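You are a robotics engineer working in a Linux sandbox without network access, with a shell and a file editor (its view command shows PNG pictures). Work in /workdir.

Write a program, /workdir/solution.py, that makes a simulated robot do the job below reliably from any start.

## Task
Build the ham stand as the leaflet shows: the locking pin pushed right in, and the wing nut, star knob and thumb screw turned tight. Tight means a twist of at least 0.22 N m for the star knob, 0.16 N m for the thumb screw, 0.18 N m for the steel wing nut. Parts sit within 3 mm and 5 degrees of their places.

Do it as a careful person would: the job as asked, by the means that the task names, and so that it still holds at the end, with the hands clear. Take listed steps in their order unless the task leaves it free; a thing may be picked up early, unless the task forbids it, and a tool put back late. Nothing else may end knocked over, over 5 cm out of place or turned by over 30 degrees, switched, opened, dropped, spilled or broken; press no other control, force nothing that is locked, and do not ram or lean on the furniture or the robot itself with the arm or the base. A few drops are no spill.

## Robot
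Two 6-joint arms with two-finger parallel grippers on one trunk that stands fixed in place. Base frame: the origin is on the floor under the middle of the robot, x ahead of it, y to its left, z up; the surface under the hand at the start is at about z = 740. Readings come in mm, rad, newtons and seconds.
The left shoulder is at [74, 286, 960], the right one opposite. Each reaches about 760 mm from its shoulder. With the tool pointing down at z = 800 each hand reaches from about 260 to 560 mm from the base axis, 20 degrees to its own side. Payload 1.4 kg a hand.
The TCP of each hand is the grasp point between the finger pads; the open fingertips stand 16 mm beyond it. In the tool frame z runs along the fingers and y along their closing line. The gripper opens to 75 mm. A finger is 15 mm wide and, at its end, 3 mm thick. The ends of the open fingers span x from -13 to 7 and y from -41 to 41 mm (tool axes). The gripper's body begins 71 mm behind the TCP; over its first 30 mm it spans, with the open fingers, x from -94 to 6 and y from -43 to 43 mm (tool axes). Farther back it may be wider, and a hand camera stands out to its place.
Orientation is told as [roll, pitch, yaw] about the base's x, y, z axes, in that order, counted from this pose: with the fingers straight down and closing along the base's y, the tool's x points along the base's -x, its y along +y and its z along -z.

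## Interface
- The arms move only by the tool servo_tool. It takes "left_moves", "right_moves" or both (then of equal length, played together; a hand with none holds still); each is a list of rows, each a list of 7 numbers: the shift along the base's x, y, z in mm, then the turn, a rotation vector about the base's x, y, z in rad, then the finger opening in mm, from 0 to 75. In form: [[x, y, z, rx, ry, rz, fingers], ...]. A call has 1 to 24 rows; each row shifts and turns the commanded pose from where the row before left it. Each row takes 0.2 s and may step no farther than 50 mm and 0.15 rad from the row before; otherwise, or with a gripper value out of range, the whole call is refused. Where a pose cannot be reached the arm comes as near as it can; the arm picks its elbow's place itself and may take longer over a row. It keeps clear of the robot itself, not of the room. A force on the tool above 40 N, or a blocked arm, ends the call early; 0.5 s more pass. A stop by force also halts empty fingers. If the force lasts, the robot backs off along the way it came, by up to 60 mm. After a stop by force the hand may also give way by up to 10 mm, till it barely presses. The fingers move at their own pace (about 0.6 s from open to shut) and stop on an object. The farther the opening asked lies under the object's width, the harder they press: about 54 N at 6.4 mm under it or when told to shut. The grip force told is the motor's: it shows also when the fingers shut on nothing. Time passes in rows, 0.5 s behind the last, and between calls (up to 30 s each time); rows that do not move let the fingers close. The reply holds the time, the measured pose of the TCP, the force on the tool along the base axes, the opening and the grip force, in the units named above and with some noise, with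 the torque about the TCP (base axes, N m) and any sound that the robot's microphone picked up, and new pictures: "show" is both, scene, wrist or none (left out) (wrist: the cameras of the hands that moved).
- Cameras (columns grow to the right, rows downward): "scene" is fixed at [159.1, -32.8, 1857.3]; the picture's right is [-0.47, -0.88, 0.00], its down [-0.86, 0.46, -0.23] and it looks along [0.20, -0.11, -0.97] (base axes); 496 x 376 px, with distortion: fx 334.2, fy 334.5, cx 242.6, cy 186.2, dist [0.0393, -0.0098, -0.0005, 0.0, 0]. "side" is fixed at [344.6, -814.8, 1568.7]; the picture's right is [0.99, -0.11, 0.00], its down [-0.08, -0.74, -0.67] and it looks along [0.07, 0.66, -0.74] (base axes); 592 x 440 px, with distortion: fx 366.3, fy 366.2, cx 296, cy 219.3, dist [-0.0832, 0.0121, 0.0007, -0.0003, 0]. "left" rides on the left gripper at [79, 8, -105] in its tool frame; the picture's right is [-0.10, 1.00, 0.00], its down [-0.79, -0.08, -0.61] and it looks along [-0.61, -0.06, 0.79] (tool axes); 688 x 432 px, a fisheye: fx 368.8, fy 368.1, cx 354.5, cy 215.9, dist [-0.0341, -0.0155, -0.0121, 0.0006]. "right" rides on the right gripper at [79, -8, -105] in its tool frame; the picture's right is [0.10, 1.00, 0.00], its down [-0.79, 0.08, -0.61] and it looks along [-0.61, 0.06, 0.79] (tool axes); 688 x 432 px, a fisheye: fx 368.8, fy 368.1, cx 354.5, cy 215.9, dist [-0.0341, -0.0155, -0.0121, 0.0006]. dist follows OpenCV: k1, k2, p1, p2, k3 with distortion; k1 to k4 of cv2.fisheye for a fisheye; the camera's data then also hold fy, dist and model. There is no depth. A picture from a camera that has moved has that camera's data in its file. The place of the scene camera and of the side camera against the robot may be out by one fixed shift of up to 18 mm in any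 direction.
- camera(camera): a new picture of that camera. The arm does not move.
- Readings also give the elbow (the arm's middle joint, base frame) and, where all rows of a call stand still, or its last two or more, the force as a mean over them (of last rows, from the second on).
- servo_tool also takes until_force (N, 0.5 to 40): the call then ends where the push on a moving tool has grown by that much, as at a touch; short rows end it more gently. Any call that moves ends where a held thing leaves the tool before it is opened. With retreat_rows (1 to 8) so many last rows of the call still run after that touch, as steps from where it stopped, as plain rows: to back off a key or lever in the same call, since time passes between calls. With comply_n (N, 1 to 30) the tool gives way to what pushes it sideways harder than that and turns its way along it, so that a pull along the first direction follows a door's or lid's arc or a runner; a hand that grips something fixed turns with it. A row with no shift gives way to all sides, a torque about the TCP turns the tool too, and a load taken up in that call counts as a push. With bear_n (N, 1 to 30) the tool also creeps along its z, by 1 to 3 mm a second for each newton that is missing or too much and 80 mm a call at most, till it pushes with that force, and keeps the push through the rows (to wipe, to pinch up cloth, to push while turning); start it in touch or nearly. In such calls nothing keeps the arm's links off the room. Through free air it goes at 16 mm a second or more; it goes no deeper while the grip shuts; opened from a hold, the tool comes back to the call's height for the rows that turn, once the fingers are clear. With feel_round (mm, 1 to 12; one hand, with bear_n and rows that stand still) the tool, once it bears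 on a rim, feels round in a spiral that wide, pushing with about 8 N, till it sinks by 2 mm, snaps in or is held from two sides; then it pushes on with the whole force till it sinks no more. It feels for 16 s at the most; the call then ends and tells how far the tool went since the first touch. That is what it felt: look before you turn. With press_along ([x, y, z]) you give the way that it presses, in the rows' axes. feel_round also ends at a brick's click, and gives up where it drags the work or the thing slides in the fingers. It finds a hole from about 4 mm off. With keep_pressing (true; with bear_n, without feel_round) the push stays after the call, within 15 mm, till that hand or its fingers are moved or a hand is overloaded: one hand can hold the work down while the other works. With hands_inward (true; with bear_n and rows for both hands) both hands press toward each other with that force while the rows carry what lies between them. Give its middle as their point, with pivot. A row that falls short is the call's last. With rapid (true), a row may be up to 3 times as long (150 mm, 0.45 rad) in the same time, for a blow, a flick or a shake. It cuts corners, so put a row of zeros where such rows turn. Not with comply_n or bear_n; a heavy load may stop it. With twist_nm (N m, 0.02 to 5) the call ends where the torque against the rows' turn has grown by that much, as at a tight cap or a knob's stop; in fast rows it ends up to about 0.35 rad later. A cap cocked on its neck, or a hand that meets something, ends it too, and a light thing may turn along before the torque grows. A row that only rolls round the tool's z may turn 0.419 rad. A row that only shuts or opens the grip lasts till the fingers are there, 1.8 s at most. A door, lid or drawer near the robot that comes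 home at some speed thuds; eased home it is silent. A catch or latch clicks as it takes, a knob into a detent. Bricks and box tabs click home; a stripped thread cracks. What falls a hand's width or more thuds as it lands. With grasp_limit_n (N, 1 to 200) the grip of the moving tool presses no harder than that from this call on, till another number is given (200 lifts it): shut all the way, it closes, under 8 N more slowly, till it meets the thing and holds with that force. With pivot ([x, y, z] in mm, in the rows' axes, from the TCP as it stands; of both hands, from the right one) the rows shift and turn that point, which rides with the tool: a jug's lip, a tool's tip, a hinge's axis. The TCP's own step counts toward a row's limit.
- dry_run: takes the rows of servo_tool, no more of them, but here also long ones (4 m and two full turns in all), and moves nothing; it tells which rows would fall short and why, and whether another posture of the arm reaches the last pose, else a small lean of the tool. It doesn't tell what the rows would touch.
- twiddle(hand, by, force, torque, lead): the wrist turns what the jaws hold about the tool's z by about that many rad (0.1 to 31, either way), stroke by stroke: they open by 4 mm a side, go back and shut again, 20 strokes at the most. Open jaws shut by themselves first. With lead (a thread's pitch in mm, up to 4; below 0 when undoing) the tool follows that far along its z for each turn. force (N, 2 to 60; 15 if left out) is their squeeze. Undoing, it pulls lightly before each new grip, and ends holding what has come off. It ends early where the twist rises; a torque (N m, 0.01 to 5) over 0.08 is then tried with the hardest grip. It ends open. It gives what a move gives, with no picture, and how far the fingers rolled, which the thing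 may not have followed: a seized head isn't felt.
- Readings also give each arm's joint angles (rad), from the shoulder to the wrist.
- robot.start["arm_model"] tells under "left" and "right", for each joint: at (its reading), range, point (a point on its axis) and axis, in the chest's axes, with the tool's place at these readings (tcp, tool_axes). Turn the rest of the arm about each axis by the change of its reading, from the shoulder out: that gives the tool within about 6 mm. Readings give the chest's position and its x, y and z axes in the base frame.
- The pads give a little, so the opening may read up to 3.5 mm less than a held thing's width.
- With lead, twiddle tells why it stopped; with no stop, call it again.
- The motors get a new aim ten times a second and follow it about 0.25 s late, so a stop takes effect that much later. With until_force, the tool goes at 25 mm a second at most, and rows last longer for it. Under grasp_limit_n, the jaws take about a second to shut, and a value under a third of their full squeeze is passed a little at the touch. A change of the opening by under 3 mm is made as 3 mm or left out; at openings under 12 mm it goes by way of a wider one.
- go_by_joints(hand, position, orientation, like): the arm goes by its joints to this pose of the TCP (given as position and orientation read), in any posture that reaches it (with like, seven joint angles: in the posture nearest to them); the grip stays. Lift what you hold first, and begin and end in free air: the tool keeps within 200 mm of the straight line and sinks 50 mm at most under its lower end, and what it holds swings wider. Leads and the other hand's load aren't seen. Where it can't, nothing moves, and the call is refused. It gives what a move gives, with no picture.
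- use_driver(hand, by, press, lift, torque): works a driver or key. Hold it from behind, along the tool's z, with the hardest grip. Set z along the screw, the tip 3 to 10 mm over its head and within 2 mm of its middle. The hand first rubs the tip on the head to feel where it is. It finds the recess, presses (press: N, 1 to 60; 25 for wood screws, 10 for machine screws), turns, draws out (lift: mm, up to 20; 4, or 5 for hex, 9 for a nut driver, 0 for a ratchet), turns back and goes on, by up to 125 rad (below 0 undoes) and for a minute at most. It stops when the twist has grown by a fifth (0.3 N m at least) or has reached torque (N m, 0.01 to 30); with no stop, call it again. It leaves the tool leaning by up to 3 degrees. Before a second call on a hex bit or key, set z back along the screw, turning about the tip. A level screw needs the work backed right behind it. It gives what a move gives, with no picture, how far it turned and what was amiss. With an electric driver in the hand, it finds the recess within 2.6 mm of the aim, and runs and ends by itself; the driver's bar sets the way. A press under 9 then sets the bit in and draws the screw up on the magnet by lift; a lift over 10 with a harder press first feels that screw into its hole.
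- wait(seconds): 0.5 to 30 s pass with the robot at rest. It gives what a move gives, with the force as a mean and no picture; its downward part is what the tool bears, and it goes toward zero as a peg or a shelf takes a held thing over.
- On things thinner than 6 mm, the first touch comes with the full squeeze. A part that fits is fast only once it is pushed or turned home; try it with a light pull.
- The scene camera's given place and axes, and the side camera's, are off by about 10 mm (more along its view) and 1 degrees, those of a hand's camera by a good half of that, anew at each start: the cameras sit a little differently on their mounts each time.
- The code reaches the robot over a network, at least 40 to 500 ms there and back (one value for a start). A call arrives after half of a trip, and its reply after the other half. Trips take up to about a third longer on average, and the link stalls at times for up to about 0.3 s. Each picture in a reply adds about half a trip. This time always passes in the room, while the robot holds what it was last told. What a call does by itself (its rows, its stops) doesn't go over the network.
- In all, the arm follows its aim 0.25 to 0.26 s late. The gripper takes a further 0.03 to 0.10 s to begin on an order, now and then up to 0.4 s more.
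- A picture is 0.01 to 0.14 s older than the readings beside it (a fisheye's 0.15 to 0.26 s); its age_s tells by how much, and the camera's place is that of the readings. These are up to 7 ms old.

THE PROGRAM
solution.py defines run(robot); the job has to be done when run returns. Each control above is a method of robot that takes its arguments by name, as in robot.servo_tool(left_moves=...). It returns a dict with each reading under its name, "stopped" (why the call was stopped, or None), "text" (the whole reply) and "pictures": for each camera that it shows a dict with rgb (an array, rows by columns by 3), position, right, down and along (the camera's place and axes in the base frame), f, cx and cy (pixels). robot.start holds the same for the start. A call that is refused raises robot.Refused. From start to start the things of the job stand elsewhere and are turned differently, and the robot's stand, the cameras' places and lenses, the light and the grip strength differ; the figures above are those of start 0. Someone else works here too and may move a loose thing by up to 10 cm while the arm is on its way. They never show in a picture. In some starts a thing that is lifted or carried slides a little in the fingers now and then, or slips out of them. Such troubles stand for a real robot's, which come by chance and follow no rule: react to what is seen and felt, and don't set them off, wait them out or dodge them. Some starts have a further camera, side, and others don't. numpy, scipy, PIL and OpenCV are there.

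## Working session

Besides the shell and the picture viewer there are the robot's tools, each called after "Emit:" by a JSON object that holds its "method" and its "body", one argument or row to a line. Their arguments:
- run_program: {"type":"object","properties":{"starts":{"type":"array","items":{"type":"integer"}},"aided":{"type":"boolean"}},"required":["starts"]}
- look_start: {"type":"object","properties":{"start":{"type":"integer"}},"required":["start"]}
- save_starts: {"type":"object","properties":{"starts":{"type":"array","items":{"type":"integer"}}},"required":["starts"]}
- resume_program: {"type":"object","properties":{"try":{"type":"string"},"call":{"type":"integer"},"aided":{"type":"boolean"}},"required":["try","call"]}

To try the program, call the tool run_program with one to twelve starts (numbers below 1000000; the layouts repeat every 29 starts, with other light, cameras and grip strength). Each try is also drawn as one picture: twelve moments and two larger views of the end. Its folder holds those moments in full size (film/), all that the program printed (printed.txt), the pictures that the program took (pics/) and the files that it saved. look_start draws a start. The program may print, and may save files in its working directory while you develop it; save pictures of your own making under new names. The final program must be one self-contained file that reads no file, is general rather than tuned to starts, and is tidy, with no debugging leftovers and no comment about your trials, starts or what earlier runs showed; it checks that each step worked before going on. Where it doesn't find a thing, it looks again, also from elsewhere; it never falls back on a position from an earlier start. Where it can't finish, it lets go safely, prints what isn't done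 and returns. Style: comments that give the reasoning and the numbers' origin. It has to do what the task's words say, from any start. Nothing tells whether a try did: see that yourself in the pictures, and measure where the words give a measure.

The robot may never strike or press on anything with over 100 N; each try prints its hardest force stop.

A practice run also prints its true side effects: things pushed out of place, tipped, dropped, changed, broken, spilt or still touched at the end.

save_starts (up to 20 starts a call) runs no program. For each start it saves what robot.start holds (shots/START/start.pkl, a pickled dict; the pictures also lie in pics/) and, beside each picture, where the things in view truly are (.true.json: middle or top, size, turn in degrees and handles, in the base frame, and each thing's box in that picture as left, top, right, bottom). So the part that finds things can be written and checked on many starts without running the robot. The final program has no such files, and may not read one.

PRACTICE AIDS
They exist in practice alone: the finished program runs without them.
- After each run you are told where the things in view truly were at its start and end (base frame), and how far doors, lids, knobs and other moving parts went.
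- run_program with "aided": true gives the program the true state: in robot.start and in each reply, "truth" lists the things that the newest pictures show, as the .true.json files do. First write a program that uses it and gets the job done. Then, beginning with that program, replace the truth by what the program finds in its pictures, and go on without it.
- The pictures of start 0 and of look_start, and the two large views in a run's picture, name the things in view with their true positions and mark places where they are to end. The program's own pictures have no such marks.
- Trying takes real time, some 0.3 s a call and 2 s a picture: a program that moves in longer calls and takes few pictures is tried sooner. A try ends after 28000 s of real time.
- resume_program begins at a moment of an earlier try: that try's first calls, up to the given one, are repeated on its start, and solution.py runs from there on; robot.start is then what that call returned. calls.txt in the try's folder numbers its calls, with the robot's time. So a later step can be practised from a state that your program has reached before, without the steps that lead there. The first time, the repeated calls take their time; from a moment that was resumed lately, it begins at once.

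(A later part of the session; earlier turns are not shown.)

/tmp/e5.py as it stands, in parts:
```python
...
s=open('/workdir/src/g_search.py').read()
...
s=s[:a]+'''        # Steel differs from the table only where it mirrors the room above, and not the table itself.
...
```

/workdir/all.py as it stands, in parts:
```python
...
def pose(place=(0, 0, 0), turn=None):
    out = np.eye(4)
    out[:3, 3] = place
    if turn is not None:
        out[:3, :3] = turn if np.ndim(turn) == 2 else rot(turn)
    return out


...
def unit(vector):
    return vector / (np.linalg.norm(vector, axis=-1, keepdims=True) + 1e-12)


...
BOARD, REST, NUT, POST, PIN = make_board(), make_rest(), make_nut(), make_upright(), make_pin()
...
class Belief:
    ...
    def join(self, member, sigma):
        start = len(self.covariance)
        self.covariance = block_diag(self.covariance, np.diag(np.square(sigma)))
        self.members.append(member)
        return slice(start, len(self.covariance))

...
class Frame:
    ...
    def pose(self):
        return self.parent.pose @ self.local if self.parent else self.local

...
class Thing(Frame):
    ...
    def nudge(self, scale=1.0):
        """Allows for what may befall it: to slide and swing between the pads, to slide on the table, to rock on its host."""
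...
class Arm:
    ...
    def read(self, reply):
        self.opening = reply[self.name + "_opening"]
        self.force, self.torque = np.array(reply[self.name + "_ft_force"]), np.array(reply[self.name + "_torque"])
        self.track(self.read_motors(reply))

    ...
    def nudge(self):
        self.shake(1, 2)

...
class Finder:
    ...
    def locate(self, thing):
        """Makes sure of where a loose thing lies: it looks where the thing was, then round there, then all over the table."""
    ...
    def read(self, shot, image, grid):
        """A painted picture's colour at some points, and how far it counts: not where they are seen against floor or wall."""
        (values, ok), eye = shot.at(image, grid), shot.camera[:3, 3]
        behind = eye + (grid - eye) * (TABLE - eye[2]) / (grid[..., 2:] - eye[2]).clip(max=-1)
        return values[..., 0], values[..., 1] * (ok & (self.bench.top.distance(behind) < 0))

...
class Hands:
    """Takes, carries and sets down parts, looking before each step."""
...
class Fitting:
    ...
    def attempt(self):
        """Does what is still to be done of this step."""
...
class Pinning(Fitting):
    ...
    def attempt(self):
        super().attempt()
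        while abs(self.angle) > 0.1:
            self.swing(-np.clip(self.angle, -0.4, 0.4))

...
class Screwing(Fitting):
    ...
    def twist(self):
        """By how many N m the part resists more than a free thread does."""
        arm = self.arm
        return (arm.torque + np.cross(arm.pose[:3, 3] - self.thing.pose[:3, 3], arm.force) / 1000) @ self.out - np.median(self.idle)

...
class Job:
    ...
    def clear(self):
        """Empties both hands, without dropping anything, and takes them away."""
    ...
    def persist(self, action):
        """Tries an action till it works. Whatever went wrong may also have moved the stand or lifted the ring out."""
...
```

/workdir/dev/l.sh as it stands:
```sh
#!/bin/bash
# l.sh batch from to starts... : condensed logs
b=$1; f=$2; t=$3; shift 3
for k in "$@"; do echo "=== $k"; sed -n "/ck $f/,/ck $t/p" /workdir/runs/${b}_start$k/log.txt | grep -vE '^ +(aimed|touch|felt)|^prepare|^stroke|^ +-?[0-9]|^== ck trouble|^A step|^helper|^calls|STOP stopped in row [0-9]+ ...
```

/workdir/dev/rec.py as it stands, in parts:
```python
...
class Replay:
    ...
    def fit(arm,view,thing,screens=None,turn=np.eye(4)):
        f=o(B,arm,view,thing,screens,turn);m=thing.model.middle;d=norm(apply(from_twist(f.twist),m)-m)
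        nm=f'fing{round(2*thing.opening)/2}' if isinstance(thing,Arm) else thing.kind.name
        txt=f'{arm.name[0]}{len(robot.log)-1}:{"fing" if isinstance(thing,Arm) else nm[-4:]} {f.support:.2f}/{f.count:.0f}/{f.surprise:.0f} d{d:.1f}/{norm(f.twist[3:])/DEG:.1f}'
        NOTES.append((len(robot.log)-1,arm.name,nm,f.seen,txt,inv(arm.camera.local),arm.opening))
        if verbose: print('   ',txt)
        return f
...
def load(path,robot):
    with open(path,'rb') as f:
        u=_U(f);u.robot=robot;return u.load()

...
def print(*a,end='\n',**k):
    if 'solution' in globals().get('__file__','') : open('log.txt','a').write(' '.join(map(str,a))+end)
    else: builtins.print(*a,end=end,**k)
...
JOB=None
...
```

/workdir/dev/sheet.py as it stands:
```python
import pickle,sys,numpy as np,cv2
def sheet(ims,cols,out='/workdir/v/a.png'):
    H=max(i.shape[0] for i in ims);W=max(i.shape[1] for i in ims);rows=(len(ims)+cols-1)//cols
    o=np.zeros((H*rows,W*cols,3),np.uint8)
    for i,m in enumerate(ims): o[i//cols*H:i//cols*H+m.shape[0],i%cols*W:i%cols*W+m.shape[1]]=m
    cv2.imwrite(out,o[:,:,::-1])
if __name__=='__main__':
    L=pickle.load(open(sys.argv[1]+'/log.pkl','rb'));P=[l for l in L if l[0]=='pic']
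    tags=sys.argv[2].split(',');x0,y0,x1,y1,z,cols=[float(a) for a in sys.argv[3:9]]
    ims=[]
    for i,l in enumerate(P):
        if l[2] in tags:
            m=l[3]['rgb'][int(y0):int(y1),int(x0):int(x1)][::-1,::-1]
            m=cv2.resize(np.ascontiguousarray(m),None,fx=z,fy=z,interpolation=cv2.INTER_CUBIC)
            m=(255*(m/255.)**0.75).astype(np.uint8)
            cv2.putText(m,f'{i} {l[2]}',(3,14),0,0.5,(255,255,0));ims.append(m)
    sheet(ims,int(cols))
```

View /workdir/v/a.png

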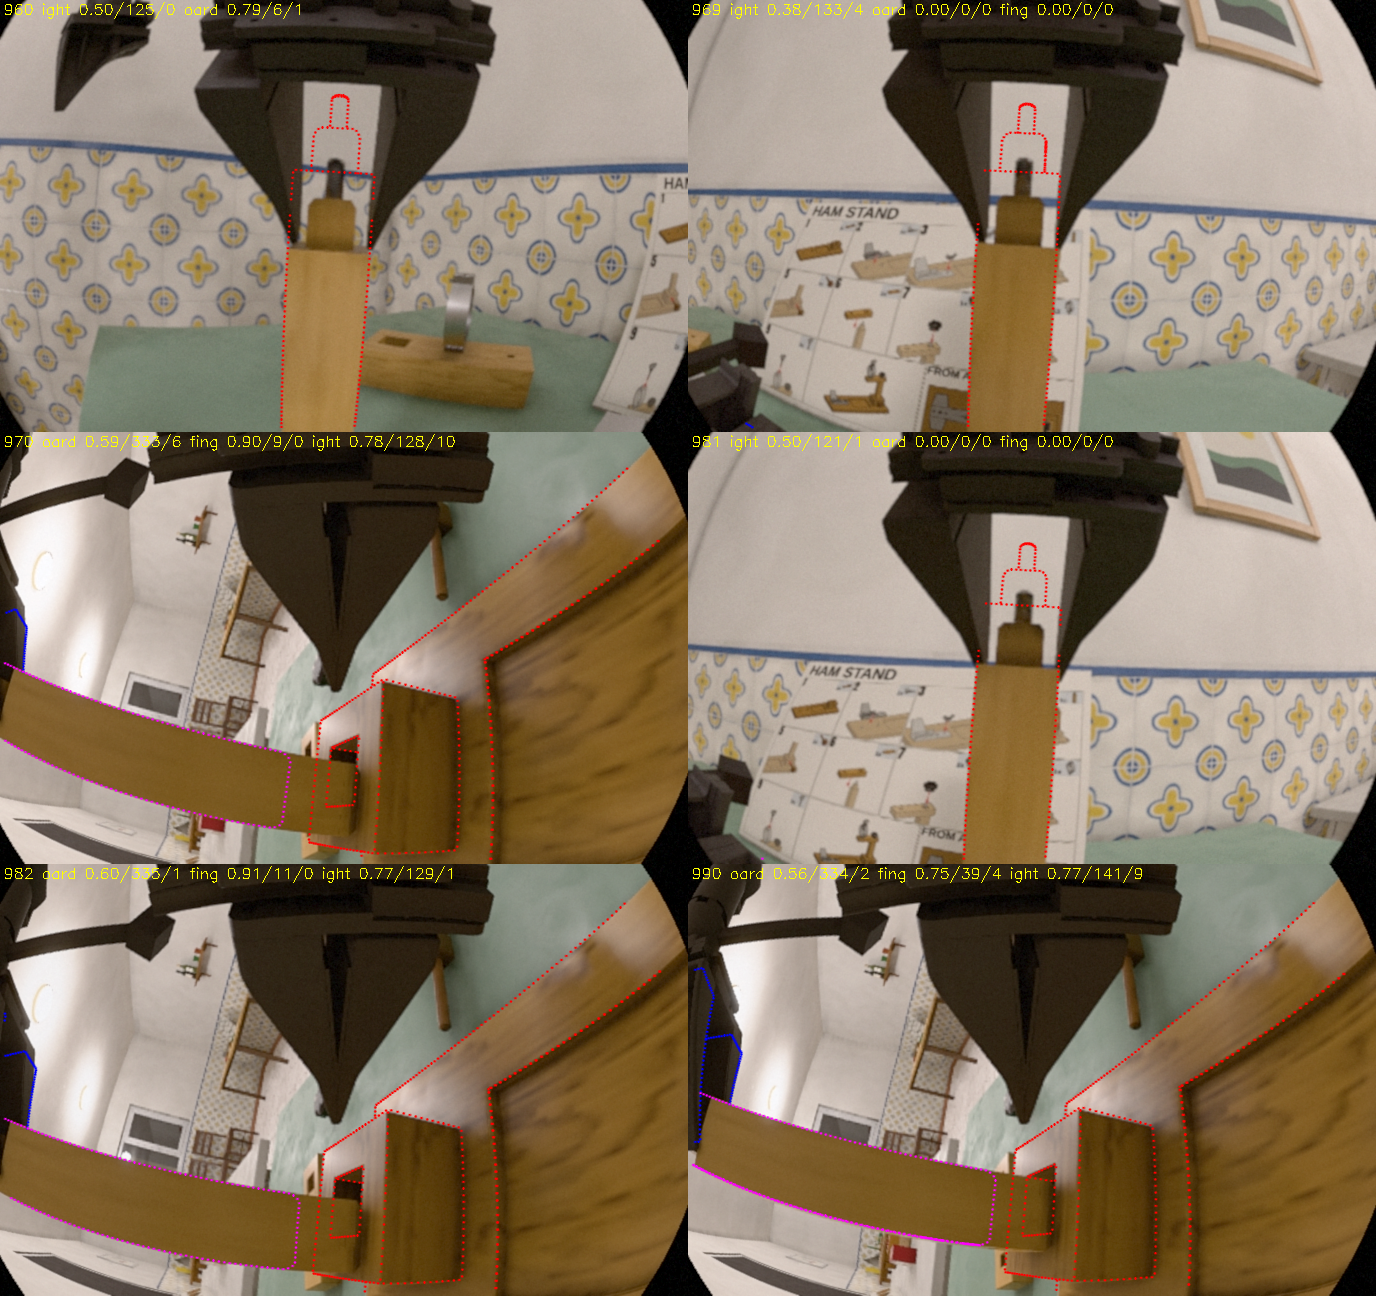

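```bash
cd /workdir && export OMP_NUM_THREADS=1 && cat dev/env.py | head -50; sed -n 1,200p dev/rec.py | grep -n "def \|class " 
```

```text
import glob,pickle,json,sys,time,os
_src=''.join(open(f).read() for f in sorted(glob.glob(os.environ.get('SRC','/workdir/src')+'/*.py')))
open('/workdir/all.py','w').write(_src);exec(compile(_src,'/workdir/all.py','exec'),globals())
exec(open('/workdir/dev/tools.py').read())
sys.path.insert(0,'/workdir/dev')
from sheet import sheet
def pics(run):
    return [l for l in pickle.load(open(glob.glob(f'/workdir/runs/{run}*/log.pkl')[0],'rb')) if l[0]=='pic']
exec(open('/workdir/dev/rec.py').read())
4:class Recorder:
6:    def __init__(s,robot):
8:    def take(s,r):
10:    def strip(s,r):
12:    def __getattr__(s,name):
13:        def call(**kw):
19:    def save(s,last=True):
22:class EndOfLog(BaseException): pass
23:class Replay:
25:    def __init__(s,run):
28:    def undo(s,r):
31:    def __getattr__(s,name):
32:        def call(**kw):
37:    def save(s,last=True): pass
39:def versus(B,truth):
47:def spy(B,verbose=True):
49:    def fit(arm,view,thing,screens=None,turn=np.eye(4)):
58:def _vi2(s,p): _vi(s,p);s.picture=p
60:def save_shots(F,shots,truth):
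63:def load_shots(run,robot=None):
69:def tilt_err(a,b): return np.round(np.r_[(a[:3,3]-b[:3,3]),rotvec(a[:3,:3]@b[:3,:3].T)/DEG],1)
70:def check(obj,tag):
74:def tr(robot,kind):
77:def all_kinds(): return {k.name:k for k in globals().values() if isinstance(k,Kind)}
78:class _P(pickle.Pickler):
79:    def persistent_id(s,o):
86:    def reducer_override(s,o):
91:class _U(pickle.Unpickler):
92:    def persistent_load(s,p):
94:def dump(obj,path):
96:def load(path,robot):
102:def print(*a,end='\n',**k):
105:def note(*a,**k): print(*a,**k)
107:def now(): return len(JOB.bench.left.robot.log)-1
108:def mark(step,tag):
110:def tr_note(step):
113:def troubled(e):
116:def resume(robot,run,tag):
122:def guarded(f):
123:    def run(robot):
```

```bash
cd /workdir && export OMP_NUM_THREADS=1 && cat > dev/z2.py <<'E'
# z2.py RUN from to : evidence of slid hypotheses for held things
from env import *
import env
run=sys.argv[1]
old=Hands.check_grip
def cg(s,arm,view):
    th=arm.held
    if not th.kind.small:
        B=s.bench;before=B.belief.covariance.copy();th.nudge(0.2);f0=B.fit(arm,view,th)
        arm_err=arm.errors.copy();th.nudge()
        y=arm.pose[:3,1];down=th.pose[:3,:3].T@unit(np.cross(y,np.cross(y,Z)))
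        t=time.time();fs=[B.fit(arm,view,th,None,pose(d*down)) for d in (0,12,24,36)]
        builtins.print(run[-3:],len(arm.robot.log)-1,th.kind.name[:6],f'{f0.support:.2f}/{f0.count:.0f} ev {f0.evidence:.0f} |',' '.join(f'{f.evidence:.0f}({d+f.twist[:3]@down:.0f})' for f,d in zip(fs,(0,12,24,36))),'<<<' if max(f.evidence for f in fs[1:])>max(f0.evidence,fs[0].evidence)+2 else '',flush=True)
        B.belief.covariance=before
    old(s,arm,view)
Hands.check_grip=cg
env.print=print=lambda *a,**k:None
for tag in sys.argv[2:]:
    R=Replay(run);J=load(f'/workdir/runs/{run}/ck_{tag[0]}.pkl' if 0 else f'/workdir/runs/{run}/ck_{tag}.pkl',R);R.log=R.all[:J.ckcall+1]
    step=list(J.steps.values())[J.done];env.JOB=JOB=J
    try: J.persist(step.attempt)
    except EndOfLog: pass
E
sed -n 100,125p dev/rec.py; SRC=/workdir/old/src_071 timeout 500 python dev/z2.py 071_start130 begin2 2>&1 | grep "^130" | head -70
```

```text
import builtins,traceback
_lines=[]
def print(*a,end='\n',**k):
    if 'solution' in globals().get('__file__','') : open('log.txt','a').write(' '.join(map(str,a))+end)
    else: builtins.print(*a,end=end,**k)
def note(*a,**k): print(*a,**k)
JOB=None
def now(): return len(JOB.bench.left.robot.log)-1
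def mark(step,tag):
    if JOB: print(f'[{now()}] t={time.time()-JOB.bench.left.robot.t0:.0f}',tr_note(step) if tag=='placed' else '',end=' ');check(JOB,f'{tag}{JOB.done}')
def tr_note(step):
    r=step.bench.left.robot;return tr(r,step.joint.kind) if 'stand board' in r.truth else ''
NT=itertools.count()
def troubled(e):
    print(f'[{now()}] TROUBLE',e,' < '.join(f'{t.name}' for t in traceback.extract_tb(e.__traceback__)[::-1]));check(JOB,f'trouble{next(NT)}')
    JOB.bench.left.robot.save(False)
def resume(robot,run,tag):
    F=load(f'/workdir/runs/{run}/ck_{tag}.pkl',robot);robot.base=F.__dict__.get('ckcall',0)
    for t in F.bench.things.values(): t.__dict__.setdefault('lost',False);t.__dict__.setdefault('unseen',0)
    for a in F.bench.arms:
        if a.__dict__.pop('adrift',None) is not None: a.anchor();a.friction=Friction(a.side)
    return F
def guarded(f):
    def run(robot):
        robot=Recorder(robot)
        try: f(robot)
130 800 uprigh 0.70/121 ev 42 | 43(-1) 35(12) 34(25) 28(36) 
130 806 uprigh 0.53/118 ev 21 | 22(1) 16(10) 15(25) 11(33) 
130 815 uprigh 0.51/117 ev 16 | 19(0) 15(8) 13(24) 9(36) 
130 818 uprigh 0.53/118 ev 19 | 23(1) 16(10) 18(23) 10(36) 
130 828 uprigh 0.49/118 ev 17 | 15(-0) 16(11) 11(22) 4(36) 
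130 833 uprigh 0.53/120 ev 20 | 22(2) 15(9) 15(23) 14(36) 
```

```bash
cd /workdir && export OMP_NUM_THREADS=1 && python - <<'E'
import sys
s=open('/workdir/dev/z2.py').read()
s=s.replace("    try: J.persist(step.attempt)\n","    try:\n        if 'trouble' in tag: J.clear();J.finder.locate(J.bench.things[BOARD])\n        step.attempt()\n    except Trouble: pass\n")
open('/workdir/dev/z2.py','w').write(s)
E
sed -n 22,38p dev/rec.py; ls -la --time-style=full-iso runs/071_start130/ck_trouble*; SRC=/workdir/old/src_071 timeout 500 python dev/z2.py 071_start130 trouble0 2>&1 | tail -30 | cut -c1-200
```

```text
class EndOfLog(BaseException): pass
class Replay:
    Refused=RuntimeError
    def __init__(s,run):
        s.dir=glob.glob(f'/workdir/runs/{run}/rec.pkl')[0][:-8];s.files={k:sorted(glob.glob(f'{s.dir}/pics/*_{k}.png'),key=lambda f:int(f.split('/')[-1].split('_')[0])) for k in('left','right')}
        s.all=pickle.load(open(s.dir+'/rec.pkl','rb'));s.log=s.all[:1];s.truth={};s.start=s.undo(s.all[0][2])
    def undo(s,r):
        for t in r.get('truth',[]): s.truth[t['name']]=t
        r=dict(r);r['pictures']={k:{**v,'rgb':cv2.imread(s.files[k][v['rgb']])[...,::-1].copy() if isinstance(v['rgb'],int) else cv2.imdecode(v['rgb'],-1)} for k,v in r['pictures'].items()};return r
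    def __getattr__(s,name):
        def call(**kw):
            if len(s.log)>=len(s.all) or s.all[len(s.log)][0]!=name: print('log ends/differs at',len(s.log),name);raise EndOfLog
            s.log.append(s.all[len(s.log)]);s.last=s.undo(s.log[-1][2]);return s.last
        return call
    t0=0;base=0
    def save(s,last=True): pass
TRUE_NAMES={'board':'stand board','wing nut':'steel wing nut','holder':'pine holder'}
-rw-r--r-- 1 agent agent 162014 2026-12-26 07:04:35.603859259 +0000 runs/071_start130/ck_trouble0.pkl
-rw-r--r-- 1 agent agent 159986 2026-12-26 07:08:40.009388865 +0000 runs/071_start130/ck_trouble1.pkl
-rw-r--r-- 1 agent agent 158982 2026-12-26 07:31:09.749837127 +0000 runs/071_start130/ck_trouble2.pkl
130 929 uprigh 0.68/121 ev 38 | 41(-1) 35(12) 27(27) 23(31) 
130 960 uprigh 0.50/125 ev 18 | 19(-1) 14(11) 42(28) 41(28) <<<
130 969 uprigh 0.40/124 ev 6 | 3(0) 9(10) 34(28) 32(28) <<<
130 981 uprigh 0.46/118 ev 8 | 18(3) 19(14) 46(27) 19(38) <<<
130 989 uprigh 0.53/121 ev 21 | 24(-1) 23(10) 48(24) 20(41) <<<
130 1001 uprigh 0.48/119 ev 12 | 19(7) 21(9) 42(22) 21(38) <<<
130 1009 uprigh 0.52/126 ev 19 | 22(-2) 41(11) 20(26) 9(29) <<<
130 1019 uprigh 0.55/117 ev 15 | 27(1) 39(14) 29(17) 12(39) <<<
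```

```bash
cd /workdir && export OMP_NUM_THREADS=1 && (for s in 119 122 123 124; do SRC=/workdir/old/src_071 timeout 250 python dev/z2.py 071_start$s hover0 begin2 begin4 begin6 2>&1 | grep "^$s"; done > /tmp/z2a.txt &  sleep 3; for s in 125 126 127 128; do SRC=/workdir/old/src_071 timeout 250 python dev/z2.py 071_start$s hover0 begin2 begin4 begin6 2>&1 | grep "^$s"; done > /tmp/z2b.txt; wait); cat /tmp/z2a.txt /tmp/z2b.txt | wc -l; cat /tmp/z2a.txt /tmp/z2b.txt | grep "<<<"
```

```text
91
125 777 wooden 0.17/201 ev -37 | 49(15) 58(15) 56(15) -24(25) <<<
```

```bash
cd /workdir && export OMP_NUM_THREADS=1 && W=170 dev/l.sh 071 begin0 begin1 127 | head -40;  W=120 dev/l.sh 071 begin7 placed7 126 | head -40; grep -h "^leg" runs/07[01]*/log.txt | awk '{k=$2; t="direct"; if ($0~/spot/) t="spot"; if ($0~/handover/) t="hand"; c[k" "t]++} END {for (i in c) print i, c[i]}' | sort
```

```text
=== 127
[51] t=592  begin0 call 51
confirm spiked rest 2 2 [173.]
leg spiked rest 4.4 left w 40 spot 0.0 0.0 1.0
confirm spiked rest 2 2 [168.3]
leg spiked rest 1.0 left w 3 direct
[96] t=700  hover0 call 96
enter 0 5.6 0.5 spiked rest in board [-115.    1.   60.] yaw -1 tilt 1 775 826.0]
sink 0 [9.3 1.6] lowest 0.0 spiked rest in board [-114.    1.   57.] yaw -1 tilt 1 771 824.0]
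sink 0 [8.4 1.6] lowest 0.0 spiked rest in board [-114.    1.   57.] yaw -1 tilt 1 770 824.0]
sink 1 [8.1 1.8] lowest 0.0 spiked rest in board [-114.    0.   57.] yaw 0 tilt 2 770 824.0]
sink 2 [7.9 1.8] lowest 0.0 spiked rest in board [-113.   -1.   57.] yaw 0 tilt 2 769 824.0]
sink 3 [8.1 2. ] lowest 0.0 spiked rest in board [-113.   -1.   57.] yaw 0 tilt 2 769 824.0]
sink 4 [8.  2.1] lowest 0.0 spiked rest in board [-113.    0.   57.] yaw 0 tilt 2 769 824.0]
enter 0 6.0 0.9 spiked rest in board [-115.   -0.   60.] yaw 0 tilt 0 775 826.0]
sink 0 [8.7 2.4] lowest 0.0 spiked rest in board [-114.    0.   58.] yaw 0 tilt 1 771 824.0]
sink 0 [8.2 2.7] lowest 0.0 spiked rest in board [-114.    0.   57.] yaw 0 tilt 1 771 824.0]
sink 1 [8.  2.4] lowest 0.0 spiked rest in board [-114.    0.   57.] yaw 0 tilt 1 771 824.0]
sink 2 [7.9 2.5] lowest 0.0 spiked rest in board [-114.    0.   57.] yaw 0 tilt 1 771 824.0]
sink 3 [7.7 2.5] lowest 0.0 spiked rest in board [-114.    0.   57.] yaw 0 tilt 1 771 824.0]
sink 4 [7.7 2.4] lowest 0.0 spiked rest in board [-114.    0.   57.] yaw 0 tilt 1 771 824.0]
[167] TROUBLE the spiked rest does not go home fit
confirm board 2 2 [270.2  78.3]
confirm spiked rest 2 2 [203.9]
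leg spiked rest 1.8 left w 3 direct
[212] t=968  hover0 call 212
enter 0 5.4 0.3 spiked rest in board [-115.   -1.   61.] yaw 0 tilt 0 775 826.0]
sink 0 [1.2 1.3] lowest 0.0 spiked rest in board [-115.   -0.   49.] yaw 0 tilt 1 763 815.0]
[234] t=1009 spiked rest in board [-115.    1.   49.] yaw 0 tilt 0 764 814.0] placed0 call 234
back off [-0.023]
inspect spiked rest 2 2 [0.5 0.7] spiked rest in board [-115.   -1.   49.] yaw 0 tilt 0 764 814.0]
[242] t=1025  begin1 call 242
=== 126
[1399] t=3315  begin7 call 1399
confirm thumb screw 2 2 [44.1]
leg thumb screw 5.8 left w 65 skew 0.21 spot 0.0 1.0 0.0
  [1422] STOP stopped in row 11 (left hand): the held thing left the tool; the commanded pose is now the measured one
[1424] TROUBLE the thumb screw has slipped out of the hand feel < send < timed < follow < travel < go < set_down < fetch
confirm board 2 2 [268.3   7.6]
inspect hoof ring 2 2 [0.4 0.2] hoof ring in board [ 65.9   4.3 226. ] yaw 178 tilt 1 913 1019.0]
recover right [ 0.003 -0.028  0.024 -0.014  0.003 -0.001]
confirm thumb screw 2 2 [32.]
leg thumb screw 4.6 right w 7.3 spot 0.0 1.0 0.0
confirm thumb screw 2 2 [26.]
leg thumb screw 4.8 right w 7.3 spot 0.0 1.0 0.0
  [1496] STOP stopped in row 24 (right hand): the held thing left the tool; the commanded pose is now the measured one
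[1498] TROUBLE the thumb screw has slipped out of the hand feel < send < timed < follow < travel < go < set_down < fetch
confirm board 2 2 [247.7   4.1]
inspect hoof ring 2 2 [0.  0.3] hoof ring in board [ 65.9   4.3 226. ] yaw 178 tilt 1 913 1019.0]
confirm thumb screw 2 2 [33.3]
leg thumb screw 4.8 right w 7.3 spot 0.0 1.0 0.0
  [1540] STOP stopped in row 23 (right hand): the held thing left the tool; the commanded pose is now the measured one
[1542] TROUBLE the thumb screw has slipped out of the hand feel < send < timed < follow < travel < go < set_down < fetch
recover left [-0.001 -0.023  0.029 -0.002 -0.021 -0.002]
confirm board 2 2 [257.9   7.5]
inspect hoof ring 2 2 [0.1 0.3] hoof ring in board [ 65.9   4.3 226. ] yaw 178 tilt 1 913 1019.0]
confirm thumb screw 2 2 [23.6]
leg thumb screw 4.5 left w 7.3 handover
[1610] t=3742  hover7 call 1610
enter 0 0.1 3.3 thumb screw in board [ 61.9   4.2 311. ] yaw 0 tilt 1 1018 1084.0]
enter 1 7.7 0.2 thumb screw in board [ 65.    0.3 304. ] yaw -1 tilt 2 1011 1077.0]
sink 0 [10.6  1.5] lowest 7.5 thumb screw in board [ 65.    1.3 284. ] yaw -2 tilt 4 990 1057.0]
sink 0 [6.5 1.7] lowest 7.5 thumb screw in board [ 65.1  -0.7 281. ] yaw -1 tilt 2 988 1054.0]
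[1656] t=3833 thumb screw in board [ 65.    1.3 281. ] yaw -1 tilt 1 988 1054.0] placed7 call 1656
hoof direct 23
hoof hand 1
locking direct 22
locking hand 1
locking spot 17
spiked direct 27
spiked spot 8
star direct 28
thumb direct 11
thumb hand 12
thumb spot 14
upright direct 27
upright spot 7
wing direct 26
wing spot 35
wooden direct 19
wooden hand 4
wooden spot 5
```

```bash
cd /workdir && for f in runs/07[01]*/log.txt; do echo -n "${f:5:13}: "; grep -E "^leg thumb|thumb screw has slipped" $f | sed -e 's/leg thumb screw //; s/.*slipped.*/SLIP/' | awk '{printf "%s | ", $0}'; echo; done | cut -c1-230
```

```text
070_start112/: 
070_start113/: 
070_start114/: 2.6 right w 34 skew 0.0 direct | 
070_start115/: 5.1 left w 65 skew 0.0 spot 0.0 1.0 0.0 | 1.7 left w 34 skew 0.0 direct | 
070_start116/: 7.3 left w 34 skew 0.0 spot 0.0 1.0 0.0 | 4.5 right w 65 skew 0.0 spot 0.0 1.0 0.0 | 1.3 right w 34 skew 0.0 direct | 
070_start117/: 4.4 left w 7.3 skew 0.0 handover | 
070_start118/: 4.8 left w 7.3 skew 0.0 handover | 4.8 right w 7.3 skew 0.0 spot 0.0 1.0 0.0 | 2.7 right w 34 skew 0.0 direct | 
070_start119/: 
070_start120/: 6.9 left w 7.3 skew 0.42 spot 0.0 1.0 0.0 | 4.5 right w 7.3 skew 0.0 spot 0.0 1.0 0.0 | 4.5 right w 65 skew 0.0 spot 0.0 1.0 0.0 | SLIP | SLIP | 4.8 right w 65 skew 0.0 spot 0.0 1.0 0.0 | 2.3 right w 34 skew 0.0 dir
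070_start121/: 6.4 left w 65 skew 0.0 spot 0.0 1.0 0.0 | 4.2 left w 34 skew 0.0 direct | 
070_start122/: 
070_start131/: 
071_start119/: 4.6 left w 7.3 skew 0.0 handover | 
071_start122/: 4.5 left w 7.3 skew 0.0 handover | SLIP | SLIP | 4.6 right w 7.3 skew 0.0 handover | 
071_start123/: 2.4 left w 34 skew 0.0 direct | 
071_start124/: 4.6 left w 7.3 skew 0.0 handover | 
071_start125/: 1.3 left w 4.4 skew 0.0 direct | 0.7 left w 34 skew 0.0 direct | 
071_start126/: 5.8 left w 65 skew 0.21 spot 0.0 1.0 0.0 | SLIP | SLIP | 4.6 right w 7.3 skew 0.0 spot 0.0 1.0 0.0 | 4.8 right w 7.3 skew 0.0 spot 0.0 1.0 0.0 | SLIP | SLIP | 4.8 right w 7.3 skew 0.0 spot 0.0 1.0 0.0 | SLIP | SLIP 
071_start127/: 3.2 left w 34 skew 0.0 direct | 
071_start128/: 4.7 left w 7.3 skew 0.0 handover | 
071_start129/: 4.5 left w 7.3 skew 0.0 handover | 
071_start130/: 4.6 left w 7.3 skew 0.0 handover | 
071_start132/: 4.7 left w 7.3 skew 0.0 handover | 
071_start133/: 4.4 left w 7.3 skew 0.0 handover | 
```

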